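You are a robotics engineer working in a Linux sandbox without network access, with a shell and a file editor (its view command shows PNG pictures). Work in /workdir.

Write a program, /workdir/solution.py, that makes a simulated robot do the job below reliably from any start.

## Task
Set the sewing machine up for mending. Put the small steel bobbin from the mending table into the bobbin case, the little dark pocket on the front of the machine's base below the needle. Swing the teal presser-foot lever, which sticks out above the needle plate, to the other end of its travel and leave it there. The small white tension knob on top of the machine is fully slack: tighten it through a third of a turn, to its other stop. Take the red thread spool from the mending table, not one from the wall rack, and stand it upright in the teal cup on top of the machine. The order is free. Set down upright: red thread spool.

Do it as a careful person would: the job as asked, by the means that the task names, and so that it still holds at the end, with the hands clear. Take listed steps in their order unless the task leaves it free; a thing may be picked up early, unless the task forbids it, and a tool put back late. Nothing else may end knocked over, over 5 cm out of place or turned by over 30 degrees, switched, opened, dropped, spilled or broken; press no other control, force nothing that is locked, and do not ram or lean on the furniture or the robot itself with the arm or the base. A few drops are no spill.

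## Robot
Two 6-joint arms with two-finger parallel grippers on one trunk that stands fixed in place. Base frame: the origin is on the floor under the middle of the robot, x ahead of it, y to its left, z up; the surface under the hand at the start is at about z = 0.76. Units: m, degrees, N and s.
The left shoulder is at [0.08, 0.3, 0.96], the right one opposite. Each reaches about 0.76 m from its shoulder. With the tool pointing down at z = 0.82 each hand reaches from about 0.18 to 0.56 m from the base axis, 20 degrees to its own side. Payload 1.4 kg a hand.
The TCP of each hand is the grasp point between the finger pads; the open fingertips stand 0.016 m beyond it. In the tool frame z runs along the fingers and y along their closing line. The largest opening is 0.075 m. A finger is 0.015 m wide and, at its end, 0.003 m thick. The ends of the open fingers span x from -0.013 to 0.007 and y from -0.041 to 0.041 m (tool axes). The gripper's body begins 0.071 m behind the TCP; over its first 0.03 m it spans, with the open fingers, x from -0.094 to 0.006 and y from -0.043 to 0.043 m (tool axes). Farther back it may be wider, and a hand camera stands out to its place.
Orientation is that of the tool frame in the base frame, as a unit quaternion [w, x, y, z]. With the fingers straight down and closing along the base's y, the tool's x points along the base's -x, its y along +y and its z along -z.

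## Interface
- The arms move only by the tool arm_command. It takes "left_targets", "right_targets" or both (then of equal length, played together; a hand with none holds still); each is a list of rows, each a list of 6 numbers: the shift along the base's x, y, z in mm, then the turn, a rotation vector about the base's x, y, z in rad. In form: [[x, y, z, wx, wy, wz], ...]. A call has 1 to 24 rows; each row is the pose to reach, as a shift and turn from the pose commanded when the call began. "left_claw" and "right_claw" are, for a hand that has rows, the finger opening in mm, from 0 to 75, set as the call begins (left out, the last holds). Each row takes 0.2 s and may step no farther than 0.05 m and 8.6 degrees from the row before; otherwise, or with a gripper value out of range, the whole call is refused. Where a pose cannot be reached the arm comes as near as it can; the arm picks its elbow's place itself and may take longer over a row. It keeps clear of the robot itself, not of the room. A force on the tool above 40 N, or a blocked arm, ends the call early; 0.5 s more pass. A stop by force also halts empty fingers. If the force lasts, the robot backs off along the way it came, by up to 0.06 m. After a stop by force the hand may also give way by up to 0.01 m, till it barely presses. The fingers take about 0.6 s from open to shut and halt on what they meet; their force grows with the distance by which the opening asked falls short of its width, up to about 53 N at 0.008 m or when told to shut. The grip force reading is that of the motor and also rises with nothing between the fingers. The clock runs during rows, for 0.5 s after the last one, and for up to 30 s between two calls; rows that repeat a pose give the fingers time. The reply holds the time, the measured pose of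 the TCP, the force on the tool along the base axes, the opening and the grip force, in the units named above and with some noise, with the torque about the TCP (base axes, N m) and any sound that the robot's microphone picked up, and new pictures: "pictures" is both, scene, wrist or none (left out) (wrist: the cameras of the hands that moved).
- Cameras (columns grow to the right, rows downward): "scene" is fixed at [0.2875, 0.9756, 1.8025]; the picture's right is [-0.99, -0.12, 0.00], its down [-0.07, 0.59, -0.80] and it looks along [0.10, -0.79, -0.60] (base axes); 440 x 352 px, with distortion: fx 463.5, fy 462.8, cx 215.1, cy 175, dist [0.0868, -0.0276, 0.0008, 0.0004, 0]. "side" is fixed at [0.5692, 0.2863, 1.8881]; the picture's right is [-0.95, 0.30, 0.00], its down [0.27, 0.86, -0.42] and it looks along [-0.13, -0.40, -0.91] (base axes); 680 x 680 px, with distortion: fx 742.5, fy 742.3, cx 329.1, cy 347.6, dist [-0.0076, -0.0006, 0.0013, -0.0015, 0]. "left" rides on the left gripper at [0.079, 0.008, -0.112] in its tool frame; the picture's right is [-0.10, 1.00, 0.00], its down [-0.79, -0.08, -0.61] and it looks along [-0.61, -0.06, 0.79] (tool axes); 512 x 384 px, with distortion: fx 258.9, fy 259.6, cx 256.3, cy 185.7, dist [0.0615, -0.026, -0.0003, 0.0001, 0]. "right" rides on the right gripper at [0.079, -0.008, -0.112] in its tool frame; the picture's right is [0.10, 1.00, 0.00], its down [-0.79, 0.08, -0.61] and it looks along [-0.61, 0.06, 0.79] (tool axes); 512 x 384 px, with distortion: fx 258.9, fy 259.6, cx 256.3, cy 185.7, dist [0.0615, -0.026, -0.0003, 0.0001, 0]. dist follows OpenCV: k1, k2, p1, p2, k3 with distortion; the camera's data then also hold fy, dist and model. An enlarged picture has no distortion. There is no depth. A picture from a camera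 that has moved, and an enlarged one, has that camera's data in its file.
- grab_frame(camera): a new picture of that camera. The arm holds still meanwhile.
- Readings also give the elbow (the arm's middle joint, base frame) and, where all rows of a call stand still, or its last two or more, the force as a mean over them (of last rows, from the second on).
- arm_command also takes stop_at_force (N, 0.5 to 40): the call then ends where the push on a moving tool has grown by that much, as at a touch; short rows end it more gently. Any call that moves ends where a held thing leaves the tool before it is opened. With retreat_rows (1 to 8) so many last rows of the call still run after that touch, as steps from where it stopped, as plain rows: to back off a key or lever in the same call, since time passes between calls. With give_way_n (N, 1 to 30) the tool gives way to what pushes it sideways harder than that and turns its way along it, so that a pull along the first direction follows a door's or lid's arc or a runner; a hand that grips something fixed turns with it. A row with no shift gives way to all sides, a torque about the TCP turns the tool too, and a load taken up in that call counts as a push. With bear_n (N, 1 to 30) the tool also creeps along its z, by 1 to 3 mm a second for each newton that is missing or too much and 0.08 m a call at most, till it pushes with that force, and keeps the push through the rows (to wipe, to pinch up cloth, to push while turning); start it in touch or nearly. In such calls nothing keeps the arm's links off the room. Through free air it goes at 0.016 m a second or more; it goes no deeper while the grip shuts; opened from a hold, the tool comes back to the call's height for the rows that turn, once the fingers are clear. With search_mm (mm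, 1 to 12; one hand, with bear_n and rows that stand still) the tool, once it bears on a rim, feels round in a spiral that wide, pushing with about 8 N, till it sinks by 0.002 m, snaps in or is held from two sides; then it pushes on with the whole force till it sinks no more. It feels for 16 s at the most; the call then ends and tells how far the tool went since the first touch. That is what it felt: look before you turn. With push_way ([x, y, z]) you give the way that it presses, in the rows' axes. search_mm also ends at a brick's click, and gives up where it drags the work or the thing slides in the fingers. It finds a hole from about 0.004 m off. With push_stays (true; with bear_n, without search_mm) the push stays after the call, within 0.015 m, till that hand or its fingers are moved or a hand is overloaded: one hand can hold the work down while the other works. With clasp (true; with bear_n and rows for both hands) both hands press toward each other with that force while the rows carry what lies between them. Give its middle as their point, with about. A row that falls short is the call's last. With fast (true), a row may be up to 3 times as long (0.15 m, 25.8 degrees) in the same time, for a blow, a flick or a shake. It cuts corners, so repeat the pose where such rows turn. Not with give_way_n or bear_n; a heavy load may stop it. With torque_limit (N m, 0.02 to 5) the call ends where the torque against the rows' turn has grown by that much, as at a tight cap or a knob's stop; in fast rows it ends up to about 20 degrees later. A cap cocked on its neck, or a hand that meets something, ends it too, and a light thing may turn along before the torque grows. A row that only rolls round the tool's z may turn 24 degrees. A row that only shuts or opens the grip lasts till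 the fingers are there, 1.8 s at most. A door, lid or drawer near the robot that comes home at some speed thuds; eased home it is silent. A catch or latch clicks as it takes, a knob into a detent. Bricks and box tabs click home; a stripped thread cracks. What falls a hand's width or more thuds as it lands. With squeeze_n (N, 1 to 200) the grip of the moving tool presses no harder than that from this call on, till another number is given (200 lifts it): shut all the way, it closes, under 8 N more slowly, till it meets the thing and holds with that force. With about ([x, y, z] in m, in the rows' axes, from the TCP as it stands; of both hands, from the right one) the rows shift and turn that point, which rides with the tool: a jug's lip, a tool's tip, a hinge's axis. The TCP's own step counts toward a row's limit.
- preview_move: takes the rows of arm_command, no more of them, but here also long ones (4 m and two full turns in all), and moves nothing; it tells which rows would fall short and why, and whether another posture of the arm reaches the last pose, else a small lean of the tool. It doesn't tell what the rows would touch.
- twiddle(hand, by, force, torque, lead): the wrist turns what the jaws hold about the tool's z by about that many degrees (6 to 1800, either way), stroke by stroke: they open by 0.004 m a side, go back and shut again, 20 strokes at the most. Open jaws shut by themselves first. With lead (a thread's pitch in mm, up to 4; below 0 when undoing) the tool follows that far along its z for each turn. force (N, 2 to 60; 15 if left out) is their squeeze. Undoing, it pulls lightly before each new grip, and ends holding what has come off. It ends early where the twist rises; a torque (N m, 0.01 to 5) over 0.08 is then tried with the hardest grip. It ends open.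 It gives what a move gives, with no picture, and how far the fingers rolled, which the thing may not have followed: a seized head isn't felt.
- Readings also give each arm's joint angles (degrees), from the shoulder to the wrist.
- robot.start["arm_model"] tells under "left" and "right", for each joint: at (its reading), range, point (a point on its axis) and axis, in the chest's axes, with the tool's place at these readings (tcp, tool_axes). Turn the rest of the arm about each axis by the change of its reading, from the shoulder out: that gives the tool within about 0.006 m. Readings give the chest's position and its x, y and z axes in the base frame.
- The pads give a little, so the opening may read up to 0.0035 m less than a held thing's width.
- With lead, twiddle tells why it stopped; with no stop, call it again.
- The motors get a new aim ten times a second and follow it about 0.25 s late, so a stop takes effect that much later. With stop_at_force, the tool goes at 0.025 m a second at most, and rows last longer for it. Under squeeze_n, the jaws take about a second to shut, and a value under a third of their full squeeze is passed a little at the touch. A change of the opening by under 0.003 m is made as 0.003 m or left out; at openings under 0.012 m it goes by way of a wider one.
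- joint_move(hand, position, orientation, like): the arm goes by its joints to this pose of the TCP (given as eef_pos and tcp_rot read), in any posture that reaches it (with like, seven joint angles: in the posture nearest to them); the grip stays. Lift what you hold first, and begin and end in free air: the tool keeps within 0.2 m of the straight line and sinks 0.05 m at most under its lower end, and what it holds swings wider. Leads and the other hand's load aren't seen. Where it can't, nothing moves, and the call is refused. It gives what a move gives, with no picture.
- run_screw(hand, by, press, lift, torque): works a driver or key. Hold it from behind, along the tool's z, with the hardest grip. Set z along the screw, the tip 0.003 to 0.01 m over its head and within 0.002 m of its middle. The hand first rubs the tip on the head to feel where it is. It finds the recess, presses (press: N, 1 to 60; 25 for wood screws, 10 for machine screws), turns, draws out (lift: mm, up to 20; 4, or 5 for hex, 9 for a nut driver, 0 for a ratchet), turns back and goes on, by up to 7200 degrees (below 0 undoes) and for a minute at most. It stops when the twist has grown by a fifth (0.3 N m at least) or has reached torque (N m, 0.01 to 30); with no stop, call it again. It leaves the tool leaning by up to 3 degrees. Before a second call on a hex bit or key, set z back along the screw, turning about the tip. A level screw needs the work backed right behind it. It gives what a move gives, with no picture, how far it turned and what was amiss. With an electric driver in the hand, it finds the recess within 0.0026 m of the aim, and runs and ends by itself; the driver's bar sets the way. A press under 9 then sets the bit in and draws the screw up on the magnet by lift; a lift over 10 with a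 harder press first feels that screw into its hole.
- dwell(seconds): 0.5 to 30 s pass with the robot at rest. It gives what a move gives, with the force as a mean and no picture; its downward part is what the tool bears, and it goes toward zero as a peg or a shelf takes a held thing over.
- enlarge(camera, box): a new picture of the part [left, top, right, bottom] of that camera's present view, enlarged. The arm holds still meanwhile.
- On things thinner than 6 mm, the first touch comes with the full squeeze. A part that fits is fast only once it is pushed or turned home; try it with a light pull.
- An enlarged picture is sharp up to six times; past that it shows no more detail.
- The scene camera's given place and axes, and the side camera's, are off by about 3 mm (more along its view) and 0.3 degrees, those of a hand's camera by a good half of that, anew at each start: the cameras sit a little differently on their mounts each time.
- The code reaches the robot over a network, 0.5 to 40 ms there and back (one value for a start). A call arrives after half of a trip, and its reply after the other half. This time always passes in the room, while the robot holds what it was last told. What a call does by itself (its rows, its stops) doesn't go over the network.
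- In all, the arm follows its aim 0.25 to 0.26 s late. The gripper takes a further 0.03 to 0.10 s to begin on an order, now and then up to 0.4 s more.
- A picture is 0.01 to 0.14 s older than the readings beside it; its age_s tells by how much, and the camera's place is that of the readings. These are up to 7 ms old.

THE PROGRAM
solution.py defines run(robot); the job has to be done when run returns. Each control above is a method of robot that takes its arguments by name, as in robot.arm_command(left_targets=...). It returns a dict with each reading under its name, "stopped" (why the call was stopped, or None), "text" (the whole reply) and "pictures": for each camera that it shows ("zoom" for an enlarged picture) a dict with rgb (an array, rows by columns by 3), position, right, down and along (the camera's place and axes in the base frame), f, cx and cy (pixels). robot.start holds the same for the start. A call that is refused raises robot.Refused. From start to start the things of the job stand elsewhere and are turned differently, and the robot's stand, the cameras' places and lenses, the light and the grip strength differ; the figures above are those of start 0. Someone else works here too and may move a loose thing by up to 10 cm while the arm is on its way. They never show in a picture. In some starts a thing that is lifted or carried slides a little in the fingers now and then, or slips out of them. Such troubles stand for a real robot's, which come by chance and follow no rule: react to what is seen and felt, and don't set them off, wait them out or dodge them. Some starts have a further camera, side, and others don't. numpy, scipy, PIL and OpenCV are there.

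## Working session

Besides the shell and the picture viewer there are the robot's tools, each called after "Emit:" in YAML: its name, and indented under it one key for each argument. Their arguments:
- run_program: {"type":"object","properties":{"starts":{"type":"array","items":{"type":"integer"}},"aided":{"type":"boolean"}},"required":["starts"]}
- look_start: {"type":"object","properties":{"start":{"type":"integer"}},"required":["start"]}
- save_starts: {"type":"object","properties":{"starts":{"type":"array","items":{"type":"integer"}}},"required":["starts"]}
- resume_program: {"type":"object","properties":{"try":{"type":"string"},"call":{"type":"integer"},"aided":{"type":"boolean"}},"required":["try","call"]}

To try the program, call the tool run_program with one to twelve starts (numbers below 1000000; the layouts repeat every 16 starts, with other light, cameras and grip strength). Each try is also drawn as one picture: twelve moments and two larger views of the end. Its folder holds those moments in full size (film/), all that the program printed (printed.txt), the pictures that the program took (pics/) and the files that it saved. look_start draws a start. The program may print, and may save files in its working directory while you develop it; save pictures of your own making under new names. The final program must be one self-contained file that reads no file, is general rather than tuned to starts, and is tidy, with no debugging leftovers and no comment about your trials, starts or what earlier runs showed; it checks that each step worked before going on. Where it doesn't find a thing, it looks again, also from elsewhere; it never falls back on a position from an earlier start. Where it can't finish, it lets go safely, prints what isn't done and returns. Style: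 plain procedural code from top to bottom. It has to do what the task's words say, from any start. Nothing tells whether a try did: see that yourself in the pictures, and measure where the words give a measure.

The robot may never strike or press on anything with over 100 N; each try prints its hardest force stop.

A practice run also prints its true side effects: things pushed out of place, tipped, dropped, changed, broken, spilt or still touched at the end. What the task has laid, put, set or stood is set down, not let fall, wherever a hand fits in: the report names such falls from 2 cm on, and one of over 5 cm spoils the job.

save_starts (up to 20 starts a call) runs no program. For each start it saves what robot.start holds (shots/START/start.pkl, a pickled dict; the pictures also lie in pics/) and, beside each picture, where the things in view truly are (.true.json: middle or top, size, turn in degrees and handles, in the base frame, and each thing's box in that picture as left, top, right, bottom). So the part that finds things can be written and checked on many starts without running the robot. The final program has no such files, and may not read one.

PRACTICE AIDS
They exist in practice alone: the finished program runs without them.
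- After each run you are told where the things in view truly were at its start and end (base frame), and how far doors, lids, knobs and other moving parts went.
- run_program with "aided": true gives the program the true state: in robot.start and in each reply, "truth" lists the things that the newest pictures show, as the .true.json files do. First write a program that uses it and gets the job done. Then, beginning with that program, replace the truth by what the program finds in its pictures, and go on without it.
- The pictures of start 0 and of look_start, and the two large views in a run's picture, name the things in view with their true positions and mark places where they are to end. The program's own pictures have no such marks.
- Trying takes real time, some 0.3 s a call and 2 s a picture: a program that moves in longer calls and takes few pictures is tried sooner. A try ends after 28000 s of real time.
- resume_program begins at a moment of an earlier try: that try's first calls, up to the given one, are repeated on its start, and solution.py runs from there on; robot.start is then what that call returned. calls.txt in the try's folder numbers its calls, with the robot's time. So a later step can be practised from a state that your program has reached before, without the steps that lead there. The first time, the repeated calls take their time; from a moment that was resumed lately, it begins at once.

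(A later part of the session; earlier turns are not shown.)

Emit:
run_program:
  starts: [204800,215041,225282,235523,327692,337933,348174,358415]
  aided: false

```text
start 204800: the program ran to its end; ended at 272 s after 193 calls; force stops 0; side effects: none; picture: runs/036_start204800/film.png
truly, at the start (base frame, m): wound bobbin middle [0.39, 0.032, 0.766], turned -129.0 degrees; sewing machine bobbin case top [0.543, 0.046, 0.792], turned -90.0 degrees; sewing machine foot lever middle [0.589, 0.002, 0.948], turned to 0.0 degrees (shut 0.0, open 35.0); sewing machine tension dial middle [0.658, -0.04, 1.06], turned to 0.0 degrees (shut 0.0, open 120.0); red thread spool middle [0.372, -0.269, 0.787], turned 171.0 degrees; sewing machine spool cup top [0.668, -0.19, 1.052], turned -90.0 degrees; blue thread spool middle [0.448, -0.35, 0.787], turned 0.0 degrees; denim patch middle [0.447, 0.243, 0.761], its own corners [[0.488, 0.166, 0.761], [0.513, 0.292, 0.761], [0.408, 0.319, 0.761], [0.384, 0.193, 0.761]], 100% lying open; white thread spool middle [0.458, -0.39, 0.787], turned 0.0 degrees; sewing machine power switch middle [0.556, -0.25, 0.796], turned to -0.0 degrees (shut 0.0, open 20.0); sewing machine stitch dial middle [0.581, -0.225, 0.9], turned to 0.0 degrees (shut 0.0, open 120.0); sewing machine hand wheel middle [0.658, -0.302, 1.0], turned to -0.0 degrees (shut 0.0, open 360.0); bobbin winder spindle middle [0.6, -0.48, 0.8], turned to -0.0 degrees (shut 0.0, open 360.0); bobbin winder button middle [0.56, -0.52, 0.797], slid to -0.0 (shut 0.0, open 0.003); sewing machine middle [0.633, -0.1, 0.916], turned -90.0 degrees; bobbin winder middle [0.588, -0.52, 0.788], turned -90.0 degrees
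truly, at the end (base frame, m): wound bobbin middle [0.542, 0.046, 0.8], turned -95.0 degrees; sewing machine bobbin case top [0.543, 0.046, 0.792], turned -90.0 degrees; sewing machine foot lever middle [0.6, 0.002, 0.914], turned to 35.0 degrees (shut 0.0, open 35.0); sewing machine tension dial middle [0.658, -0.04, 1.06], turned to 120.0 degrees (shut 0.0, open 120.0); red thread spool middle [0.668, -0.188, 1.081], turned -106.0 degrees; sewing machine spool cup top [0.668, -0.19, 1.052], turned -90.0 degrees; blue thread spool middle [0.448, -0.35, 0.787], turned 0.0 degrees; white thread spool middle [0.458, -0.39, 0.787], turned 0.0 degrees; sewing machine stitch dial middle [0.581, -0.225, 0.9], turned to 0.0 degrees (shut 0.0, open 120.0); denim patch middle [0.447, 0.243, 0.761], its own corners [[0.488, 0.166, 0.761], [0.513, 0.292, 0.761], [0.408, 0.319, 0.761], [0.384, 0.193, 0.761]], 100% lying open; sewing machine power switch middle [0.556, -0.25, 0.796], turned to -0.0 degrees (shut 0.0, open 20.0); sewing machine hand wheel middle [0.658, -0.302, 1.0], turned to 0.0 degrees (shut 0.0, open 360.0); sewing machine middle [0.633, -0.1, 0.916], turned -90.0 degrees; bobbin winder button middle [0.56, -0.52, 0.797], slid to -0.0 (shut 0.0, open 0.003); bobbin winder spindle middle [0.6, -0.48, 0.8], turned to -0.0 degrees (shut 0.0, open 360.0); sewing machine start button middle [0.604, 0.048, 0.94], slid to -0.0 (shut 0.0, open 0.003)
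truly, parts that move: sewing machine foot lever turns from 0 (shut) to 35 (open) degrees: 0 at the start, 0 to 35 on the way, 35 at the end; sewing machine tension dial turns from 0 (shut) to 120 (open) degrees: 0 at the start, 0 to 120 on the way, 120 at the end; sewing machine power switch turns from 0 (shut) to 20 (open) degrees: -0 at the start, -0 to -0 on the way, -0 at the end; sewing machine stitch dial turns from 0 (shut) to 120 (open) degrees: 0 at the start, 0 to 0 on the way, 0 at the end; sewing machine hand wheel turns from 0 (shut) to 360 (open) degrees: -0 at the start, -0 to -0 on the way, 0 at the end; bobbin winder spindle turns from 0 (shut) to 360 (open) degrees: -0 at the start, -0 to -0 on the way, -0 at the end; bobbin winder button slides from 0 (shut) to 3 (open) mm: -0 at the start, -0 to -0 on the way, -0 at the end; sewing machine needle bar slides from 0 (shut) to 24 (open) mm: -0 at the start, -0 to -0 on the way, -0 at the end
Trouble: the red spool is no longer where it was
Done: the machine is set up.

start 215041: the program ran to its end; ended at 249 s after 179 calls; force stops 0; side effects: none; picture: runs/036_start215041/film.png
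truly, at the start (base frame, m): wound bobbin middle [0.411, 0.042, 0.766], turned -140.0 degrees; sewing machine bobbin case top [0.543, 0.046, 0.792], turned -90.0 degrees; sewing machine foot lever middle [0.589, 0.002, 0.948], turned to 0.0 degrees (shut 0.0, open 35.0); sewing machine tension dial middle [0.658, -0.04, 1.06], turned to 0.0 degrees (shut 0.0, open 120.0); red thread spool middle [0.447, -0.216, 0.787], turned 126.0 degrees; sewing machine spool cup top [0.668, -0.19, 1.052], turned -90.0 degrees; blue thread spool middle [0.448, -0.35, 0.787], turned 0.0 degrees; denim patch middle [0.447, 0.243, 0.761], its own corners [[0.488, 0.166, 0.761], [0.513, 0.292, 0.761], [0.408, 0.319, 0.761], [0.384, 0.193, 0.761]], 100% lying open; white thread spool middle [0.458, -0.39, 0.787], turned 0.0 degrees; sewing machine power switch middle [0.556, -0.25, 0.796], turned to -0.0 degrees (shut 0.0, open 20.0); sewing machine stitch dial middle [0.581, -0.225, 0.9], turned to 0.0 degrees (shut 0.0, open 120.0); bobbin winder spindle middle [0.6, -0.48, 0.8], turned to -0.0 degrees (shut 0.0, open 360.0); sewing machine hand wheel middle [0.658, -0.302, 1.0], turned to -0.0 degrees (shut 0.0, open 360.0); bobbin winder button middle [0.56, -0.52, 0.797], slid to -0.0 (shut 0.0, open 0.003); bobbin winder middle [0.588, -0.52, 0.788], turned -90.0 degrees; sewing machine middle [0.633, -0.1, 0.916], turned -90.0 degrees
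truly, at the end (base frame, m): wound bobbin middle [0.543, 0.048, 0.8], turned -96.0 degrees; sewing machine bobbin case top [0.543, 0.046, 0.792], turned -90.0 degrees; sewing machine foot lever middle [0.6, 0.002, 0.914], turned to 35.0 degrees (shut 0.0, open 35.0); sewing machine tension dial middle [0.658, -0.04, 1.06], turned to 120.0 degrees (shut 0.0, open 120.0); red thread spool middle [0.671, -0.189, 1.081], turned 123.0 degrees; sewing machine spool cup top [0.668, -0.19, 1.052], turned -90.0 degrees; blue thread spool middle [0.448, -0.35, 0.787], turned 0.0 degrees; white thread spool middle [0.458, -0.39, 0.787], turned 0.0 degrees; denim patch middle [0.447, 0.243, 0.761], its own corners [[0.488, 0.166, 0.761], [0.513, 0.292, 0.761], [0.408, 0.319, 0.761], [0.384, 0.193, 0.761]], 100% lying open; sewing machine stitch dial middle [0.581, -0.225, 0.9], turned to 0.0 degrees (shut 0.0, open 120.0); sewing machine power switch middle [0.556, -0.25, 0.796], turned to -0.0 degrees (shut 0.0, open 20.0); sewing machine hand wheel middle [0.658, -0.302, 1.0], turned to -0.0 degrees (shut 0.0, open 360.0); bobbin winder button middle [0.56, -0.52, 0.797], slid to -0.0 (shut 0.0, open 0.003); sewing machine start button middle [0.604, 0.048, 0.94], slid to -0.0 (shut 0.0, open 0.003); bobbin winder spindle middle [0.6, -0.48, 0.8], turned to -0.0 degrees (shut 0.0, open 360.0); sewing machine middle [0.633, -0.1, 0.916], turned -90.0 degrees
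truly, parts that move: sewing machine foot lever turns from 0 (shut) to 35 (open) degrees: 0 at the start, 0 to 35 on the way, 35 at the end; sewing machine tension dial turns from 0 (shut) to 120 (open) degrees: 0 at the start, 0 to 120 on the way, 120 at the end; sewing machine power switch turns from 0 (shut) to 20 (open) degrees: -0 at the start, -0 to -0 on the way, -0 at the end; sewing machine stitch dial turns from 0 (shut) to 120 (open) degrees: 0 at the start, 0 to 0 on the way, 0 at the end; bobbin winder spindle turns from 0 (shut) to 360 (open) degrees: -0 at the start, -0 to -0 on the way, -0 at the end; sewing machine hand wheel turns from 0 (shut) to 360 (open) degrees: -0 at the start, -0 to -0 on the way, -0 at the end; bobbin winder button slides from 0 (shut) to 3 (open) mm: -0 at the start, -0 to -0 on the way, -0 at the end; sewing machine needle bar slides from 0 (shut) to 24 (open) mm: -0 at the start, -0 to -0 on the way, -0 at the end
Done: the machine is set up.

start 225282: the program ran to its end; ended at 252 s after 183 calls; force stops 0; side effects: none; picture: runs/036_start225282/film.png
truly, at the start (base frame, m): wound bobbin middle [0.433, -0.047, 0.766], turned 54.0 degrees; sewing machine bobbin case top [0.543, 0.046, 0.792], turned -90.0 degrees; sewing machine foot lever middle [0.589, 0.002, 0.948], turned to 0.0 degrees (shut 0.0, open 35.0); sewing machine tension dial middle [0.658, -0.04, 1.06], turned to 0.0 degrees (shut 0.0, open 120.0); red thread spool middle [0.387, -0.208, 0.787], turned 107.0 degrees; sewing machine spool cup top [0.668, -0.19, 1.052], turned -90.0 degrees; blue thread spool middle [0.448, -0.35, 0.787], turned 0.0 degrees; denim patch middle [0.447, 0.243, 0.761], its own corners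 [[0.488, 0.166, 0.761], [0.513, 0.292, 0.761], [0.408, 0.319, 0.761], [0.384, 0.193, 0.761]], 100% lying open; white thread spool middle [0.458, -0.39, 0.787], turned 0.0 degrees; sewing machine power switch middle [0.556, -0.25, 0.796], turned to -0.0 degrees (shut 0.0, open 20.0); sewing machine stitch dial middle [0.581, -0.225, 0.9], turned to 0.0 degrees (shut 0.0, open 120.0); bobbin winder spindle middle [0.6, -0.48, 0.8], turned to -0.0 degrees (shut 0.0, open 360.0); sewing machine hand wheel middle [0.658, -0.302, 1.0], turned to -0.0 degrees (shut 0.0, open 360.0); bobbin winder button middle [0.56, -0.52, 0.797], slid to -0.0 (shut 0.0, open 0.003); bobbin winder middle [0.588, -0.52, 0.788], turned -90.0 degrees; sewing machine middle [0.633, -0.1, 0.916], turned -90.0 degrees
truly, at the end (base frame, m): wound bobbin middle [0.542, 0.045, 0.8], turned 91.0 degrees; sewing machine bobbin case top [0.543, 0.046, 0.792], turned -90.0 degrees; sewing machine foot lever middle [0.6, 0.002, 0.914], turned to 35.0 degrees (shut 0.0, open 35.0); sewing machine tension dial middle [0.658, -0.04, 1.06], turned to 120.0 degrees (shut 0.0, open 120.0); red thread spool middle [0.67, -0.19, 1.081], turned 78.0 degrees; sewing machine spool cup top [0.668, -0.19, 1.052], turned -90.0 degrees; blue thread spool middle [0.448, -0.35, 0.787], turned 0.0 degrees; white thread spool middle [0.458, -0.39, 0.787], turned 0.0 degrees; denim patch middle [0.447, 0.243, 0.761], its own corners [[0.488, 0.166, 0.761], [0.513, 0.292, 0.761], [0.408, 0.319, 0.761], [0.384, 0.193, 0.761]], 100% lying open; sewing machine stitch dial middle [0.581, -0.225, 0.9], turned to 0.0 degrees (shut 0.0, open 120.0); sewing machine power switch middle [0.556, -0.25, 0.796], turned to -0.0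 degrees (shut 0.0, open 20.0); sewing machine hand wheel middle [0.658, -0.302, 1.0], turned to 0.0 degrees (shut 0.0, open 360.0); bobbin winder button middle [0.56, -0.52, 0.797], slid to -0.0 (shut 0.0, open 0.003); bobbin winder spindle middle [0.6, -0.48, 0.8], turned to -0.0 degrees (shut 0.0, open 360.0); sewing machine start button middle [0.604, 0.048, 0.94], slid to -0.0 (shut 0.0, open 0.003); sewing machine middle [0.633, -0.1, 0.916], turned -90.0 degrees
truly, parts that move: sewing machine foot lever turns from 0 (shut) to 35 (open) degrees: 0 at the start, 0 to 35 on the way, 35 at the end; sewing machine tension dial turns from 0 (shut) to 120 (open) degrees: 0 at the start, 0 to 120 on the way, 120 at the end; sewing machine power switch turns from 0 (shut) to 20 (open) degrees: -0 at the start, -0 to -0 on the way, -0 at the end; sewing machine stitch dial turns from 0 (shut) to 120 (open) degrees: 0 at the start, 0 to 0 on the way, 0 at the end; bobbin winder spindle turns from 0 (shut) to 360 (open) degrees: -0 at the start, -0 to -0 on the way, -0 at the end; sewing machine hand wheel turns from 0 (shut) to 360 (open) degrees: -0 at the start, -0 to -0 on the way, 0 at the end; bobbin winder button slides from 0 (shut) to 3 (open) mm: -0 at the start, -0 to -0 on the way, -0 at the end; sewing machine needle bar slides from 0 (shut) to 24 (open) mm: -0 at the start, -0 to -0 on the way, -0 at the end
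Trouble: the red spool is no longer where it was
Done: the machine is set up.

start 235523: the program ran to its end; ended at 315 s after 232 calls; force stops 0; side effects: none; picture: runs/036_start235523/film.png
truly, at the start (base frame, m): wound bobbin middle [0.477, 0.093, 0.766], turned 56.0 degrees; sewing machine bobbin case top [0.543, 0.146, 0.792], turned -90.0 degrees; sewing machine foot lever middle [0.589, 0.102, 0.948], turned to 0.0 degrees (shut 0.0, open 35.0); sewing machine tension dial middle [0.658, 0.06, 1.06], turned to 0.0 degrees (shut 0.0, open 120.0); red thread spool middle [0.477, -0.134, 0.787], turned 63.0 degrees; sewing machine spool cup top [0.668, -0.09, 1.052], turned -90.0 degrees; white thread spool middle [0.458, -0.29, 0.787], turned 0.0 degrees; blue thread spool middle [0.448, -0.25, 0.787], turned 0.0 degrees; denim patch middle [0.447, 0.343, 0.761], its own corners [[0.488, 0.266, 0.761], [0.513, 0.392, 0.761], [0.408, 0.419, 0.761], [0.384, 0.293, 0.761]], 100% lying open; bobbin winder spindle middle [0.6, -0.38, 0.8], turned to -0.0 degrees (shut 0.0, open 360.0); sewing machine power switch middle [0.556, -0.15, 0.796], turned to -0.0 degrees (shut 0.0, open 20.0); bobbin winder middle [0.588, -0.42, 0.788], turned -90.0 degrees; sewing machine stitch dial middle [0.581, -0.125, 0.9], turned to 0.0 degrees (shut 0.0, open 120.0); sewing machine needle bar middle [0.636, 0.146, 0.914], slid to -0.0 (shut 0.0, open 0.024); sewing machine presser foot middle [0.652, 0.146, 0.869], slid to 0.0 (shut 0.0, open 0.013); sewing machine hand wheel middle [0.658, -0.202, 1.0], turned to -0.0 degrees (shut 0.0, open 360.0)
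truly, at the end (base frame, m): wound bobbin middle [0.542, 0.147, 0.8], turned 78.0 degrees; sewing machine bobbin case top [0.543, 0.146, 0.792], turned -90.0 degrees; sewing machine foot lever middle [0.6, 0.102, 0.914], turned to 35.0 degrees (shut 0.0, open 35.0); sewing machine tension dial middle [0.658, 0.06, 1.06], turned to 120.0 degrees (shut 0.0, open 120.0); red thread spool middle [0.671, -0.09, 1.081], turned 60.0 degrees; sewing machine spool cup top [0.668, -0.09, 1.052], turned -90.0 degrees; white thread spool middle [0.458, -0.29, 0.787], turned 0.0 degrees; blue thread spool middle [0.448, -0.25, 0.787], turned 0.0 degrees; denim patch middle [0.447, 0.343, 0.761], its own corners [[0.488, 0.266, 0.761], [0.513, 0.392, 0.761], [0.408, 0.419, 0.761], [0.384, 0.293, 0.761]], 100% lying open; sewing machine start button middle [0.604, 0.148, 0.94], slid to -0.0 (shut 0.0, open 0.003); sewing machine stitch dial middle [0.581, -0.125, 0.9], turned to 0.0 degrees (shut 0.0, open 120.0); bobbin winder button middle [0.56, -0.42, 0.797], slid to -0.0 (shut 0.0, open 0.003); sewing machine power switch middle [0.556, -0.15, 0.796], turned to -0.0 degrees (shut 0.0, open 20.0); sewing machine hand wheel middle [0.658, -0.202, 1.0], turned to -0.0 degrees (shut 0.0, open 360.0); sewing machine needle bar middle [0.636, 0.146, 0.914], slid to -0.0 (shut 0.0, open 0.024); bobbin winder middle [0.588, -0.42, 0.788], turned -90.0 degrees
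truly, parts that move: sewing machine foot lever turns from 0 (shut) to 35 (open) degrees: 0 at the start, 0 to 35 on the way, 35 at the end; sewing machine tension dial turns from 0 (shut) to 120 (open) degrees: 0 at the start, 0 to 120 on the way, 120 at the end; bobbin winder spindle turns from 0 (shut) to 360 (open) degrees: -0 at the start, -0 to -0 on the way, -0 at the end; sewing machine power switch turns from 0 (shut) to 20 (open) degrees: -0 at the start, -0 to -0 on the way, -0 at the end; sewing machine stitch dial turns from 0 (shut) to 120 (open) degrees: 0 at the start, 0 to 0 on the way, 0 at the end; sewing machine needle bar slides from 0 (shut) to 24 (open) mm: -0 at the start, -0 to -0 on the way, -0 at the end; sewing machine presser foot slides from 0 (shut) to 13 (open) mm: 0 at the start, 0 to 13 on the way, 13 at the end; sewing machine hand wheel turns from 0 (shut) to 360 (open) degrees: -0 at the start, -0 to -0 on the way, -0 at the end
Trouble: the red spool is no longer where it was
Done: the machine is set up.

start 327692: the program ran to its end; ended at 282 s after 200 calls; force stops 0; side effects: none; picture: runs/036_start327692/film.png
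truly, at the start (base frame, m): wound bobbin middle [0.411, 0.115, 0.766], turned 37.0 degrees; sewing machine bobbin case top [0.543, 0.146, 0.792], turned -90.0 degrees; sewing machine foot lever middle [0.589, 0.102, 0.948], turned to 0.0 degrees (shut 0.0, open 35.0); sewing machine tension dial middle [0.658, 0.06, 1.06], turned to 0.0 degrees (shut 0.0, open 120.0); red thread spool middle [0.388, -0.142, 0.787], turned -60.0 degrees; sewing machine spool cup top [0.668, -0.09, 1.052], turned -90.0 degrees; white thread spool middle [0.458, -0.29, 0.787], turned 0.0 degrees; blue thread spool middle [0.448, -0.25, 0.787], turned 0.0 degrees; denim patch middle [0.447, 0.343, 0.761], its own corners [[0.488, 0.266, 0.761], [0.513, 0.392, 0.761], [0.408, 0.419, 0.761], [0.384, 0.293, 0.761]], 100% lying open; bobbin winder button middle [0.56, -0.42, 0.797], slid to -0.0 (shut 0.0, open 0.003); bobbin winder spindle middle [0.6, -0.38, 0.8], turned to -0.0 degrees (shut 0.0, open 360.0); sewing machine power switch middle [0.556, -0.15, 0.796], turned to -0.0 degrees (shut 0.0, open 20.0); bobbin winder middle [0.588, -0.42, 0.788], turned -90.0 degrees; sewing machine stitch dial middle [0.581, -0.125, 0.9], turned to 0.0 degrees (shut 0.0, open 120.0); sewing machine start button middle [0.604, 0.148, 0.94], slid to -0.0 (shut 0.0, open 0.003); sewing machine hand wheel middle [0.658, -0.202, 1.0], turned to -0.0 degrees (shut 0.0, open 360.0)
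truly, at the end (base frame, m): wound bobbin middle [0.543, 0.147, 0.8], turned 56.0 degrees; sewing machine bobbin case top [0.543, 0.146, 0.792], turned -90.0 degrees; sewing machine foot lever middle [0.6, 0.102, 0.914], turned to 35.0 degrees (shut 0.0, open 35.0); sewing machine tension dial middle [0.658, 0.06, 1.06], turned to 120.0 degrees (shut 0.0, open 120.0); red thread spool middle [0.671, -0.091, 1.081], turned -77.0 degrees; sewing machine spool cup top [0.668, -0.09, 1.052], turned -90.0 degrees; white thread spool middle [0.458, -0.29, 0.787], turned 0.0 degrees; blue thread spool middle [0.448, -0.25, 0.787], turned 0.0 degrees; denim patch middle [0.447, 0.343, 0.761], its own corners [[0.488, 0.266, 0.761], [0.513, 0.392, 0.761], [0.408, 0.419, 0.761], [0.384, 0.293, 0.761]], 100% lying open; sewing machine stitch dial middle [0.581, -0.125, 0.9], turned to 0.0 degrees (shut 0.0, open 120.0); sewing machine start button middle [0.604, 0.148, 0.94], slid to -0.0 (shut 0.0, open 0.003); bobbin winder button middle [0.56, -0.42, 0.797], slid to -0.0 (shut 0.0, open 0.003); sewing machine power switch middle [0.556, -0.15, 0.796], turned to -0.0 degrees (shut 0.0, open 20.0); bobbin winder spindle middle [0.6, -0.38, 0.8], turned to -0.0 degrees (shut 0.0, open 360.0); sewing machine hand wheel middle [0.658, -0.202, 1.0], turned to 0.0 degrees (shut 0.0, open 360.0); bobbin winder middle [0.588, -0.42, 0.788], turned -90.0 degrees
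truly, parts that move: sewing machine foot lever turns from 0 (shut) to 35 (open) degrees: 0 at the start, 0 to 35 on the way, 35 at the end; sewing machine tension dial turns from 0 (shut) to 120 (open) degrees: 0 at the start, 0 to 120 on the way, 120 at the end; bobbin winder button slides from 0 (shut) to 3 (open) mm: -0 at the start, -0 to -0 on the way, -0 at the end; bobbin winder spindle turns from 0 (shut) to 360 (open) degrees: -0 at the start, -0 to -0 on the way, -0 at the end; sewing machine power switch turns from 0 (shut) to 20 (open) degrees: -0 at the start, -0 to -0 on the way, -0 at the end; sewing machine stitch dial turns from 0 (shut) to 120 (open) degrees: 0 at the start, 0 to 0 on the way, 0 at the end; sewing machine start button slides from 0 (shut) to 3 (open) mm: -0 at the start, -0 to -0 on the way, -0 at the end; sewing machine hand wheel turns from 0 (shut) to 360 (open) degrees: -0 at the start, -0 to -0 on the way, 0 at the end
Done: the machine is set up.

start 337933: the program ran to its end; ended at 242 s after 181 calls; force stops 0; side effects: none; picture: runs/036_start337933/film.png
truly, at the start (base frame, m): wound bobbin middle [0.483, 0.127, 0.766], turned 60.0 degrees; sewing machine bobbin case top [0.543, 0.196, 0.792], turned -90.0 degrees; sewing machine foot lever middle [0.589, 0.152, 0.948], turned to 0.0 degrees (shut 0.0, open 35.0); sewing machine tension dial middle [0.658, 0.11, 1.06], turned to 0.0 degrees (shut 0.0, open 120.0); red thread spool middle [0.388, -0.132, 0.787], turned 31.0 degrees; sewing machine spool cup top [0.668, -0.04, 1.052], turned -90.0 degrees; white thread spool middle [0.458, -0.24, 0.787], turned 0.0 degrees; blue thread spool middle [0.448, -0.2, 0.787], turned 0.0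 degrees; denim patch middle [0.447, 0.393, 0.761], its own corners [[0.488, 0.316, 0.761], [0.513, 0.442, 0.761], [0.408, 0.469, 0.761], [0.384, 0.343, 0.761]], 100% lying open; bobbin winder button middle [0.56, -0.37, 0.797], slid to -0.0 (shut 0.0, open 0.003); bobbin winder spindle middle [0.6, -0.33, 0.8], turned to -0.0 degrees (shut 0.0, open 360.0); bobbin winder middle [0.588, -0.37, 0.788], turned -90.0 degrees; sewing machine start button middle [0.604, 0.198, 0.94], slid to -0.0 (shut 0.0, open 0.003); sewing machine power switch middle [0.556, -0.1, 0.796], turned to -0.0 degrees (shut 0.0, open 20.0); sewing machine presser foot middle [0.652, 0.196, 0.869], slid to 0.0 (shut 0.0, open 0.013); sewing machine stitch dial middle [0.581, -0.075, 0.9], turned to 0.0 degrees (shut 0.0, open 120.0)
truly, at the end (base frame, m): wound bobbin middle [0.54, 0.193, 0.8], turned 75.0 degrees; sewing machine bobbin case top [0.543, 0.196, 0.792], turned -90.0 degrees; sewing machine foot lever middle [0.6, 0.152, 0.914], turned to 35.0 degrees (shut 0.0, open 35.0); sewing machine tension dial middle [0.658, 0.11, 1.06], turned to 120.0 degrees (shut 0.0, open 120.0); red thread spool middle [0.671, -0.037, 1.081], turned 22.0 degrees; sewing machine spool cup top [0.668, -0.04, 1.052], turned -90.0 degrees; white thread spool middle [0.458, -0.24, 0.787], turned 0.0 degrees; blue thread spool middle [0.448, -0.2, 0.787], turned 0.0 degrees; denim patch middle [0.447, 0.393, 0.761], its own corners [[0.488, 0.316, 0.761], [0.513, 0.442, 0.761], [0.408, 0.469, 0.761], [0.384, 0.343, 0.761]], 100% lying open; sewing machine start button middle [0.604, 0.198, 0.94], slid to -0.0 (shut 0.0, open 0.003); bobbin winder button middle [0.56, -0.37, 0.797], slid to -0.0 (shut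 0.0, open 0.003); bobbin winder spindle middle [0.6, -0.33, 0.8], turned to -0.0 degrees (shut 0.0, open 360.0); sewing machine needle bar middle [0.636, 0.196, 0.914], slid to -0.0 (shut 0.0, open 0.024); bobbin winder middle [0.588, -0.37, 0.788], turned -90.0 degrees; sewing machine stitch dial middle [0.581, -0.075, 0.9], turned to 0.0 degrees (shut 0.0, open 120.0); sewing machine hand wheel middle [0.658, -0.152, 1.0], turned to -0.0 degrees (shut 0.0, open 360.0)
truly, parts that move: sewing machine foot lever turns from 0 (shut) to 35 (open) degrees: 0 at the start, 0 to 35 on the way, 35 at the end; sewing machine tension dial turns from 0 (shut) to 120 (open) degrees: 0 at the start, 0 to 120 on the way, 120 at the end; bobbin winder button slides from 0 (shut) to 3 (open) mm: -0 at the start, -0 to -0 on the way, -0 at the end; bobbin winder spindle turns from 0 (shut) to 360 (open) degrees: -0 at the start, -0 to -0 on the way, -0 at the end; sewing machine start button slides from 0 (shut) to 3 (open) mm: -0 at the start, -0 to -0 on the way, -0 at the end; sewing machine power switch turns from 0 (shut) to 20 (open) degrees: -0 at the start, -0 to -0 on the way, -0 at the end; sewing machine presser foot slides from 0 (shut) to 13 (open) mm: 0 at the start, 0 to 13 on the way, 13 at the end; sewing machine stitch dial turns from 0 (shut) to 120 (open) degrees: 0 at the start, 0 to 0 on the way, 0 at the end
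Done: the machine is set up.

start 348174: the program ran to its end; ended at 338 s after 254 calls; force stops 0; side effects: none; picture: runs/036_start348174/film.png
truly, at the start (base frame, m): wound bobbin middle [0.426, 0.108, 0.766], turned 110.0 degrees; sewing machine bobbin case top [0.543, 0.096, 0.792], turned -90.0 degrees; sewing machine foot lever middle [0.589, 0.052, 0.948], turned to 0.0 degrees (shut 0.0, open 35.0); sewing machine tension dial middle [0.658, 0.01, 1.06], turned to 0.0 degrees (shut 0.0, open 120.0); red thread spool middle [0.492, -0.018, 0.787], turned -60.0 degrees; sewing machine spool cup top [0.668, -0.14, 1.052], turned -90.0 degrees; blue thread spool middle [0.448, -0.3, 0.787], turned 0.0 degrees; white thread spool middle [0.458, -0.34, 0.787], turned 0.0 degrees; denim patch middle [0.447, 0.293, 0.761], its own corners [[0.488, 0.216, 0.761], [0.513, 0.342, 0.761], [0.408, 0.369, 0.761], [0.384, 0.243, 0.761]], 100% lying open; sewing machine power switch middle [0.556, -0.2, 0.796], turned to -0.0 degrees (shut 0.0, open 20.0); sewing machine stitch dial middle [0.581, -0.175, 0.9], turned to 0.0 degrees (shut 0.0, open 120.0); bobbin winder button middle [0.56, -0.47, 0.797], slid to -0.0 (shut 0.0, open 0.003); bobbin winder spindle middle [0.6, -0.43, 0.8], turned to -0.0 degrees (shut 0.0, open 360.0); bobbin winder middle [0.588, -0.47, 0.788], turned -90.0 degrees; sewing machine hand wheel middle [0.658, -0.252, 1.0], turned to -0.0 degrees (shut 0.0, open 360.0); sewing machine needle bar middle [0.636, 0.096, 0.914], slid to -0.0 (shut 0.0, open 0.024)
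truly, at the end (base frame, m): wound bobbin middle [0.543, 0.096, 0.8], turned 114.0 degrees; sewing machine bobbin case top [0.543, 0.096, 0.792], turned -90.0 degrees; sewing machine foot lever middle [0.6, 0.052, 0.914], turned to 35.0 degrees (shut 0.0, open 35.0); sewing machine tension dial middle [0.658, 0.01, 1.06], turned to 120.0 degrees (shut 0.0, open 120.0); red thread spool middle [0.669, -0.14, 1.081], turned -78.0 degrees; sewing machine spool cup top [0.668, -0.14, 1.052], turned -90.0 degrees; blue thread spool middle [0.448, -0.3, 0.787], turned 0.0 degrees; white thread spool middle [0.458, -0.34, 0.787], turned 0.0 degrees; denim patch middle [0.447, 0.293, 0.761], its own corners [[0.488, 0.216, 0.761], [0.513, 0.342, 0.761], [0.408, 0.369, 0.761], [0.384, 0.243, 0.761]], 100% lying open; sewing machine stitch dial middle [0.581, -0.175, 0.9], turned to 0.0 degrees (shut 0.0, open 120.0); sewing machine power switch middle [0.556, -0.2, 0.796], turned to -0.0 degrees (shut 0.0, open 20.0); sewing machine hand wheel middle [0.658, -0.252, 1.0], turned to 0.0 degrees (shut 0.0, open 360.0); sewing machine start button middle [0.604, 0.098, 0.94], slid to -0.0 (shut 0.0, open 0.003); bobbin winder button middle [0.56, -0.47, 0.797], slid to -0.0 (shut 0.0, open 0.003); bobbin winder spindle middle [0.6, -0.43, 0.8], turned to -0.0 degrees (shut 0.0, open 360.0); bobbin winder middle [0.588, -0.47, 0.788], turned -90.0 degrees
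truly, parts that move: sewing machine foot lever turns from 0 (shut) to 35 (open) degrees: 0 at the start, 0 to 35 on the way, 35 at the end; sewing machine tension dial turns from 0 (shut) to 120 (open) degrees: 0 at the start, 0 to 120 on the way, 120 at the end; sewing machine power switch turns from 0 (shut) to 20 (open) degrees: -0 at the start, -0 to -0 on the way, -0 at the end; sewing machine stitch dial turns from 0 (shut) to 120 (open) degrees: 0 at the start, 0 to 0 on the way, 0 at the end; bobbin winder button slides from 0 (shut) to 3 (open) mm: -0 at the start, -0 to -0 on the way, -0 at the end; bobbin winder spindle turns from 0 (shut) to 360 (open) degrees: -0 at the start, -0 to -0 on the way, -0 at the end; sewing machine hand wheel turns from 0 (shut) to 360 (open) degrees: -0 at the start, -0 to -0 on the way, 0 at the end; sewing machine needle bar slides from 0 (shut) to 24 (open) mm: -0 at the start, -0 to -0 on the way, -0 at the end
Trouble: the bobbin sits badly in the fingers
Done: the machine is set up.

start 358415: the program ran to its end; ended at 277 s after 198 calls; force stops 0; side effects: none; picture: runs/036_start358415/film.png
truly, at the start (base frame, m): wound bobbin middle [0.544, -0.015, 0.766], turned -169.0 degrees; sewing machine bobbin case top [0.593, 0.046, 0.792], turned -90.0 degrees; sewing machine foot lever middle [0.639, 0.002, 0.948], turned to 0.0 degrees (shut 0.0, open 35.0); sewing machine tension dial middle [0.708, -0.04, 1.06], turned to 0.0 degrees (shut 0.0, open 120.0); red thread spool middle [0.497, -0.018, 0.787], turned -66.0 degrees; sewing machine spool cup top [0.718, -0.19, 1.052], turned -90.0 degrees; blue thread spool middle [0.498, -0.35, 0.787], turned 0.0 degrees; denim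 patch middle [0.497, 0.243, 0.761], its own corners [[0.538, 0.166, 0.761], [0.563, 0.292, 0.761], [0.458, 0.319, 0.761], [0.434, 0.193, 0.761]], 100% lying open; white thread spool middle [0.508, -0.39, 0.787], turned 0.0 degrees; sewing machine power switch middle [0.606, -0.25, 0.796], turned to -0.0 degrees (shut 0.0, open 20.0); sewing machine stitch dial middle [0.631, -0.225, 0.9], turned to 0.0 degrees (shut 0.0, open 120.0); bobbin winder button middle [0.61, -0.52, 0.797], slid to -0.0 (shut 0.0, open 0.003); bobbin winder spindle middle [0.65, -0.48, 0.8], turned to -0.0 degrees (shut 0.0, open 360.0); sewing machine hand wheel middle [0.708, -0.302, 1.0], turned to -0.0 degrees (shut 0.0, open 360.0); bobbin winder middle [0.638, -0.52, 0.788], turned -90.0 degrees; sewing machine middle [0.683, -0.1, 0.916], turned -90.0 degrees
truly, at the end (base frame, m): wound bobbin middle [0.591, 0.047, 0.8], turned 174.0 degrees; sewing machine bobbin case top [0.593, 0.046, 0.792], turned -90.0 degrees; sewing machine foot lever middle [0.65, 0.002, 0.914], turned to 35.0 degrees (shut 0.0, open 35.0); sewing machine tension dial middle [0.708, -0.04, 1.06], turned to 120.0 degrees (shut 0.0, open 120.0); red thread spool middle [0.721, -0.189, 1.081], turned -72.0 degrees; sewing machine spool cup top [0.718, -0.19, 1.052], turned -90.0 degrees; blue thread spool middle [0.498, -0.35, 0.787], turned 0.0 degrees; white thread spool middle [0.508, -0.39, 0.787], turned 0.0 degrees; denim patch middle [0.497, 0.243, 0.761], its own corners [[0.538, 0.166, 0.761], [0.563, 0.292, 0.761], [0.458, 0.319, 0.761], [0.434, 0.193, 0.761]], 100% lying open; sewing machine stitch dial middle [0.631, -0.225, 0.9], turned to 0.0 degrees (shut 0.0, open 120.0); sewing machine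 power switch middle [0.606, -0.25, 0.796], turned to -0.0 degrees (shut 0.0, open 20.0); sewing machine hand wheel middle [0.708, -0.302, 1.0], turned to -0.0 degrees (shut 0.0, open 360.0); bobbin winder button middle [0.61, -0.52, 0.797], slid to -0.0 (shut 0.0, open 0.003); sewing machine start button middle [0.654, 0.048, 0.94], slid to -0.0 (shut 0.0, open 0.003); bobbin winder spindle middle [0.65, -0.48, 0.8], turned to -0.0 degrees (shut 0.0, open 360.0); sewing machine middle [0.683, -0.1, 0.916], turned -90.0 degrees
truly, parts that move: sewing machine foot lever turns from 0 (shut) to 35 (open) degrees: 0 at the start, 0 to 35 on the way, 35 at the end; sewing machine tension dial turns from 0 (shut) to 120 (open) degrees: 0 at the start, 0 to 120 on the way, 120 at the end; sewing machine power switch turns from 0 (shut) to 20 (open) degrees: -0 at the start, -0 to -0 on the way, -0 at the end; sewing machine stitch dial turns from 0 (shut) to 120 (open) degrees: 0 at the start, 0 to 0 on the way, 0 at the end; bobbin winder button slides from 0 (shut) to 3 (open) mm: -0 at the start, -0 to -0 on the way, -0 at the end; bobbin winder spindle turns from 0 (shut) to 360 (open) degrees: -0 at the start, -0 to -0 on the way, -0 at the end; sewing machine hand wheel turns from 0 (shut) to 360 (open) degrees: -0 at the start, -0 to -0 on the way, -0 at the end; sewing machine needle bar slides from 0 (shut) to 24 (open) mm: -0 at the start, -0 to -0 on the way, -0 at the end
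Done: the machine is set up.
```

Emit:
run_program:
  starts: [245764,276487,307210,317451]
  aided: false

```text
start 245764: the program ran to its end; ended at 261 s after 187 calls; force stops 0; side effects: none; picture: runs/037_start245764/film.png
truly, at the start (base frame, m): wound bobbin middle [0.468, -0.094, 0.766], turned -4.0 degrees; sewing machine bobbin case top [0.543, 0.046, 0.792], turned -90.0 degrees; sewing machine foot lever middle [0.589, 0.002, 0.948], turned to 0.0 degrees (shut 0.0, open 35.0); sewing machine tension dial middle [0.658, -0.04, 1.06], turned to 0.0 degrees (shut 0.0, open 120.0); red thread spool middle [0.463, -0.252, 0.787], turned 27.0 degrees; sewing machine spool cup top [0.668, -0.19, 1.052], turned -90.0 degrees; blue thread spool middle [0.448, -0.35, 0.787], turned 0.0 degrees; white thread spool middle [0.458, -0.39, 0.787], turned 0.0 degrees; denim patch middle [0.447, 0.243, 0.761], its own corners [[0.488, 0.166, 0.761], [0.513, 0.292, 0.761], [0.408, 0.319, 0.761], [0.384, 0.193, 0.761]], 100% lying open; sewing machine power switch middle [0.556, -0.25, 0.796], turned to -0.0 degrees (shut 0.0, open 20.0); sewing machine stitch dial middle [0.581, -0.225, 0.9], turned to 0.0 degrees (shut 0.0, open 120.0); bobbin winder spindle middle [0.6, -0.48, 0.8], turned to -0.0 degrees (shut 0.0, open 360.0); bobbin winder button middle [0.56, -0.52, 0.797], slid to -0.0 (shut 0.0, open 0.003); sewing machine hand wheel middle [0.658, -0.302, 1.0], turned to -0.0 degrees (shut 0.0, open 360.0); bobbin winder middle [0.588, -0.52, 0.788], turned -90.0 degrees; sewing machine middle [0.633, -0.1, 0.916], turned -90.0 degrees
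truly, at the end (base frame, m): wound bobbin middle [0.542, 0.046, 0.8], turned 36.0 degrees; sewing machine bobbin case top [0.543, 0.046, 0.792], turned -90.0 degrees; sewing machine foot lever middle [0.6, 0.002, 0.914], turned to 35.0 degrees (shut 0.0, open 35.0); sewing machine tension dial middle [0.658, -0.04, 1.06], turned to 120.0 degrees (shut 0.0, open 120.0); red thread spool middle [0.671, -0.189, 1.081], turned 37.0 degrees; sewing machine spool cup top [0.668, -0.19, 1.052], turned -90.0 degrees; blue thread spool middle [0.448, -0.35, 0.787], turned 0.0 degrees; white thread spool middle [0.458, -0.39, 0.787], turned 0.0 degrees; sewing machine stitch dial middle [0.581, -0.225, 0.9], turned to 0.0 degrees (shut 0.0, open 120.0); denim patch middle [0.447, 0.243, 0.761], its own corners [[0.488, 0.166, 0.761], [0.513, 0.292, 0.761], [0.408, 0.319, 0.761], [0.384, 0.193, 0.761]], 100% lying open; sewing machine power switch middle [0.556, -0.25, 0.796], turned to -0.0 degrees (shut 0.0, open 20.0); sewing machine hand wheel middle [0.658, -0.302, 1.0], turned to 0.0 degrees (shut 0.0, open 360.0); bobbin winder button middle [0.56, -0.52, 0.797], slid to -0.0 (shut 0.0, open 0.003); bobbin winder spindle middle [0.6, -0.48, 0.8], turned to -0.0 degrees (shut 0.0, open 360.0); sewing machine start button middle [0.604, 0.048, 0.94], slid to -0.0 (shut 0.0, open 0.003); sewing machine middle [0.633, -0.1, 0.916], turned -90.0 degrees
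truly, parts that move: sewing machine foot lever turns from 0 (shut) to 35 (open) degrees: 0 at the start, 0 to 35 on the way, 35 at the end; sewing machine tension dial turns from 0 (shut) to 120 (open) degrees: 0 at the start, 0 to 120 on the way, 120 at the end; sewing machine power switch turns from 0 (shut) to 20 (open) degrees: -0 at the start, -0 to -0 on the way, -0 at the end; sewing machine stitch dial turns from 0 (shut) to 120 (open) degrees: 0 at the start, 0 to 0 on the way, 0 at the end; bobbin winder spindle turns from 0 (shut) to 360 (open) degrees: -0 at the start, -0 to -0 on the way, -0 at the end; bobbin winder button slides from 0 (shut) to 3 (open) mm: -0 at the start, -0 to -0 on the way, -0 at the end; sewing machine hand wheel turns from 0 (shut) to 360 (open) degrees: -0 at the start, -0 to -0 on the way, 0 at the end; sewing machine start button slides from 0 (shut) to 3 (open) mm: -0 at the start, -0 to -0 on the way, -0 at the end
Done: the machine is set up.

start 276487: the program ran to its end; ended at 253 s after 180 calls; force stops 0; side effects: none; picture: runs/037_start276487/film.png
truly, at the start (base frame, m): wound bobbin middle [0.362, 0.004, 0.766], turned 137.0 degrees; sewing machine bobbin case top [0.493, 0.096, 0.792], turned -90.0 degrees; sewing machine foot lever middle [0.539, 0.052, 0.948], turned to 0.0 degrees (shut 0.0, open 35.0); sewing machine tension dial middle [0.608, 0.01, 1.06], turned to 0.0 degrees (shut 0.0, open 120.0); red thread spool middle [0.319, -0.13, 0.787], turned -34.0 degrees; sewing machine spool cup top [0.618, -0.14, 1.052], turned -90.0 degrees; blue thread spool middle [0.398, -0.3, 0.787], turned 0.0 degrees; white thread spool middle [0.408, -0.34, 0.787], turned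 0.0 degrees; denim patch middle [0.397, 0.293, 0.761], its own corners [[0.438, 0.216, 0.761], [0.463, 0.342, 0.761], [0.358, 0.369, 0.761], [0.334, 0.243, 0.761]], 100% lying open; sewing machine power switch middle [0.506, -0.2, 0.796], turned to -0.0 degrees (shut 0.0, open 20.0); sewing machine stitch dial middle [0.531, -0.175, 0.9], turned to 0.0 degrees (shut 0.0, open 120.0); bobbin winder button middle [0.51, -0.47, 0.797], slid to -0.0 (shut 0.0, open 0.003); sewing machine hand wheel middle [0.608, -0.252, 1.0], turned to -0.0 degrees (shut 0.0, open 360.0); bobbin winder middle [0.538, -0.47, 0.788], turned -90.0 degrees; sewing machine middle [0.583, -0.05, 0.916], turned -90.0 degrees; sewing machine needle bar middle [0.586, 0.096, 0.914], slid to -0.0 (shut 0.0, open 0.024)
truly, at the end (base frame, m): wound bobbin middle [0.493, 0.097, 0.8], turned 174.0 degrees; sewing machine bobbin case top [0.493, 0.096, 0.792], turned -90.0 degrees; sewing machine foot lever middle [0.55, 0.052, 0.914], turned to 35.0 degrees (shut 0.0, open 35.0); sewing machine tension dial middle [0.608, 0.01, 1.06], turned to 120.0 degrees (shut 0.0, open 120.0); red thread spool middle [0.621, -0.139, 1.081], turned -81.0 degrees; sewing machine spool cup top [0.618, -0.14, 1.052], turned -90.0 degrees; blue thread spool middle [0.398, -0.3, 0.787], turned 0.0 degrees; white thread spool middle [0.408, -0.34, 0.787], turned 0.0 degrees; sewing machine stitch dial middle [0.531, -0.175, 0.9], turned to 0.0 degrees (shut 0.0, open 120.0); sewing machine hand wheel middle [0.608, -0.252, 1.0], turned to -0.0 degrees (shut 0.0, open 360.0); sewing machine power switch middle [0.506, -0.2, 0.796], turned to -0.0 degrees (shut 0.0, open 20.0); denim patch middle [0.397, 0.293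, 0.761], its own corners [[0.438, 0.216, 0.761], [0.463, 0.342, 0.761], [0.358, 0.369, 0.761], [0.334, 0.243, 0.761]], 100% lying open; bobbin winder button middle [0.51, -0.47, 0.797], slid to -0.0 (shut 0.0, open 0.003); bobbin winder spindle middle [0.55, -0.43, 0.8], turned to -0.0 degrees (shut 0.0, open 360.0); bobbin winder middle [0.538, -0.47, 0.788], turned -90.0 degrees; sewing machine middle [0.583, -0.05, 0.916], turned -90.0 degrees
truly, parts that move: sewing machine foot lever turns from 0 (shut) to 35 (open) degrees: 0 at the start, 0 to 35 on the way, 35 at the end; sewing machine tension dial turns from 0 (shut) to 120 (open) degrees: 0 at the start, 0 to 120 on the way, 120 at the end; sewing machine power switch turns from 0 (shut) to 20 (open) degrees: -0 at the start, -0 to -0 on the way, -0 at the end; sewing machine stitch dial turns from 0 (shut) to 120 (open) degrees: 0 at the start, 0 to 0 on the way, 0 at the end; bobbin winder button slides from 0 (shut) to 3 (open) mm: -0 at the start, -0 to -0 on the way, -0 at the end; sewing machine hand wheel turns from 0 (shut) to 360 (open) degrees: -0 at the start, -0 to -0 on the way, -0 at the end; sewing machine needle bar slides from 0 (shut) to 24 (open) mm: -0 at the start, -0 to -0 on the way, -0 at the end; sewing machine presser foot slides from 0 (shut) to 13 (open) mm: 0 at the start, 0 to 13 on the way, 13 at the end
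Done: the machine is set up.

start 307210: the program ran to its end; ended at 246 s after 177 calls; force stops 0; side effects: none; picture: runs/037_start307210/film.png
truly, at the start (base frame, m): wound bobbin middle [0.477, 0.0, 0.766], turned -108.0 degrees; sewing machine bobbin case top [0.543, 0.046, 0.792], turned -90.0 degrees; sewing machine foot lever middle [0.589, 0.002, 0.948], turned to 0.0 degrees (shut 0.0, open 35.0); sewing machine tension dial middle [0.658, -0.04, 1.06], turned to 0.0 degrees (shut 0.0, open 120.0); red thread spool middle [0.449, -0.145, 0.787], turned 145.0 degrees; sewing machine spool cup top [0.668, -0.19, 1.052], turned -90.0 degrees; blue thread spool middle [0.448, -0.35, 0.787], turned 0.0 degrees; denim patch middle [0.447, 0.243, 0.761], its own corners [[0.488, 0.166, 0.761], [0.513, 0.292, 0.761], [0.408, 0.319, 0.761], [0.384, 0.193, 0.761]], 100% lying open; white thread spool middle [0.458, -0.39, 0.787], turned 0.0 degrees; sewing machine power switch middle [0.556, -0.25, 0.796], turned to -0.0 degrees (shut 0.0, open 20.0); sewing machine stitch dial middle [0.581, -0.225, 0.9], turned to 0.0 degrees (shut 0.0, open 120.0); bobbin winder spindle middle [0.6, -0.48, 0.8], turned to -0.0 degrees (shut 0.0, open 360.0); bobbin winder button middle [0.56, -0.52, 0.797], slid to -0.0 (shut 0.0, open 0.003); sewing machine hand wheel middle [0.658, -0.302, 1.0], turned to -0.0 degrees (shut 0.0, open 360.0); bobbin winder middle [0.588, -0.52, 0.788], turned -90.0 degrees; sewing machine middle [0.633, -0.1, 0.916], turned -90.0 degrees
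truly, at the end (base frame, m): wound bobbin middle [0.543, 0.045, 0.8], turned -86.0 degrees; sewing machine bobbin case top [0.543, 0.046, 0.792], turned -90.0 degrees; sewing machine foot lever middle [0.6, 0.002, 0.914], turned to 35.0 degrees (shut 0.0, open 35.0); sewing machine tension dial middle [0.658, -0.04, 1.06], turned to 120.0 degrees (shut 0.0, open 120.0); red thread spool middle [0.671, -0.189, 1.081], turned 117.0 degrees; sewing machine spool cup top [0.668, -0.19, 1.052], turned -90.0 degrees; blue thread spool middle [0.448, -0.35, 0.787], turned 0.0 degrees; white thread spool middle [0.458, -0.39, 0.787], turned 0.0 degrees; denim patch middle [0.447, 0.243, 0.761], its own corners [[0.488, 0.166, 0.761], [0.513, 0.292, 0.761], [0.408, 0.319, 0.761], [0.384, 0.193, 0.761]], 100% lying open; sewing machine stitch dial middle [0.581, -0.225, 0.9], turned to 0.0 degrees (shut 0.0, open 120.0); sewing machine power switch middle [0.556, -0.25, 0.796], turned to -0.0 degrees (shut 0.0, open 20.0); sewing machine hand wheel middle [0.658, -0.302, 1.0], turned to -0.0 degrees (shut 0.0, open 360.0); bobbin winder button middle [0.56, -0.52, 0.797], slid to -0.0 (shut 0.0, open 0.003); bobbin winder spindle middle [0.6, -0.48, 0.8], turned to -0.0 degrees (shut 0.0, open 360.0); sewing machine start button middle [0.604, 0.048, 0.94], slid to -0.0 (shut 0.0, open 0.003); sewing machine middle [0.633, -0.1, 0.916], turned -90.0 degrees
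truly, parts that move: sewing machine foot lever turns from 0 (shut) to 35 (open) degrees: 0 at the start, 0 to 35 on the way, 35 at the end; sewing machine tension dial turns from 0 (shut) to 120 (open) degrees: 0 at the start, 0 to 120 on the way, 120 at the end; sewing machine power switch turns from 0 (shut) to 20 (open) degrees: -0 at the start, -0 to -0 on the way, -0 at the end; sewing machine stitch dial turns from 0 (shut) to 120 (open) degrees: 0 at the start, 0 to 0 on the way, 0 at the end; bobbin winder spindle turns from 0 (shut) to 360 (open) degrees: -0 at the start, -0 to -0 on the way, -0 at the end; bobbin winder button slides from 0 (shut) to 3 (open) mm: -0 at the start, -0 to -0 on the way, -0 at the end; sewing machine hand wheel turns from 0 (shut) to 360 (open) degrees: -0 at the start, -0 to -0 on the way, -0 at the end; sewing machine needle bar slides from 0 (shut) to 24 (open) mm: -0 at the start, -0 to -0 on the way, -0 at the end
Done: the machine is set up.

start 317451: the program ran to its end; ended at 243 s after 178 calls; force stops 0; side effects: none; picture: runs/037_start317451/film.png
truly, at the start (base frame, m): wound bobbin middle [0.361, 0.163, 0.766], turned 36.0 degrees; sewing machine bobbin case top [0.493, 0.146, 0.792], turned -90.0 degrees; sewing machine foot lever middle [0.539, 0.102, 0.948], turned to 0.0 degrees (shut 0.0, open 35.0); sewing machine tension dial middle [0.608, 0.06, 1.06], turned to 0.0 degrees (shut 0.0, open 120.0); red thread spool middle [0.309, -0.129, 0.787], turned 71.0 degrees; sewing machine spool cup top [0.618, -0.09, 1.052], turned -90.0 degrees; white thread spool middle [0.408, -0.29, 0.787], turned 0.0 degrees; blue thread spool middle [0.398, -0.25, 0.787], turned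 0.0 degrees; denim patch middle [0.397, 0.343, 0.761], its own corners [[0.438, 0.266, 0.761], [0.463, 0.392, 0.761], [0.358, 0.419, 0.761], [0.334, 0.293, 0.761]], 100% lying open; bobbin winder button middle [0.51, -0.42, 0.797], slid to -0.0 (shut 0.0, open 0.003); bobbin winder spindle middle [0.55, -0.38, 0.8], turned to -0.0 degrees (shut 0.0, open 360.0); sewing machine power switch middle [0.506, -0.15, 0.796], turned to -0.0 degrees (shut 0.0, open 20.0); bobbin winder middle [0.538, -0.42, 0.788], turned -90.0 degrees; sewing machine stitch dial middle [0.531, -0.125, 0.9], turned to 0.0 degrees (shut 0.0, open 120.0); sewing machine hand wheel middle [0.608, -0.202, 1.0], turned to -0.0 degrees (shut 0.0, open 360.0); sewing machine middle [0.583, 0.0, 0.916], turned -90.0 degrees
truly, at the end (base frame, m): wound bobbin middle [0.492, 0.146, 0.8], turned 80.0 degrees; sewing machine bobbin case top [0.493, 0.146, 0.792], turned -90.0 degrees; sewing machine foot lever middle [0.55, 0.102, 0.914], turned to 35.0 degrees (shut 0.0, open 35.0); sewing machine tension dial middle [0.608, 0.06, 1.06], turned to 120.0 degrees (shut 0.0, open 120.0); red thread spool middle [0.619, -0.09, 1.081], turned 30.0 degrees; sewing machine spool cup top [0.618, -0.09, 1.052], turned -90.0 degrees; white thread spool middle [0.408, -0.29, 0.787], turned 0.0 degrees; blue thread spool middle [0.398, -0.25, 0.787], turned 0.0 degrees; sewing machine stitch dial middle [0.531, -0.125, 0.9], turned to 0.0 degrees (shut 0.0, open 120.0); denim patch middle [0.397, 0.343, 0.761], its own corners [[0.438, 0.266, 0.761], [0.463, 0.392, 0.761], [0.358, 0.419, 0.761], [0.334, 0.293, 0.761]], 100% lying open; sewing machine hand wheel middle [0.608, -0.202, 1.0], turned to 0.0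 degrees (shut 0.0, open 360.0); bobbin winder button middle [0.51, -0.42, 0.797], slid to -0.0 (shut 0.0, open 0.003); bobbin winder spindle middle [0.55, -0.38, 0.8], turned to -0.0 degrees (shut 0.0, open 360.0); sewing machine power switch middle [0.506, -0.15, 0.796], turned to -0.0 degrees (shut 0.0, open 20.0); bobbin winder middle [0.538, -0.42, 0.788], turned -90.0 degrees; sewing machine start button middle [0.554, 0.148, 0.94], slid to -0.0 (shut 0.0, open 0.003)
truly, parts that move: sewing machine foot lever turns from 0 (shut) to 35 (open) degrees: 0 at the start, 0 to 35 on the way, 35 at the end; sewing machine tension dial turns from 0 (shut) to 120 (open) degrees: 0 at the start, 0 to 120 on the way, 120 at the end; bobbin winder button slides from 0 (shut) to 3 (open) mm: -0 at the start, -0 to -0 on the way, -0 at the end; bobbin winder spindle turns from 0 (shut) to 360 (open) degrees: -0 at the start, -0 to -0 on the way, -0 at the end; sewing machine power switch turns from 0 (shut) to 20 (open) degrees: -0 at the start, -0 to -0 on the way, -0 at the end; sewing machine stitch dial turns from 0 (shut) to 120 (open) degrees: 0 at the start, 0 to 0 on the way, 0 at the end; sewing machine hand wheel turns from 0 (shut) to 360 (open) degrees: -0 at the start, -0 to -0 on the way, 0 at the end; sewing machine start button slides from 0 (shut) to 3 (open) mm: -0 at the start, -0 to -0 on the way, -0 at the end
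Done: the machine is set up.
```

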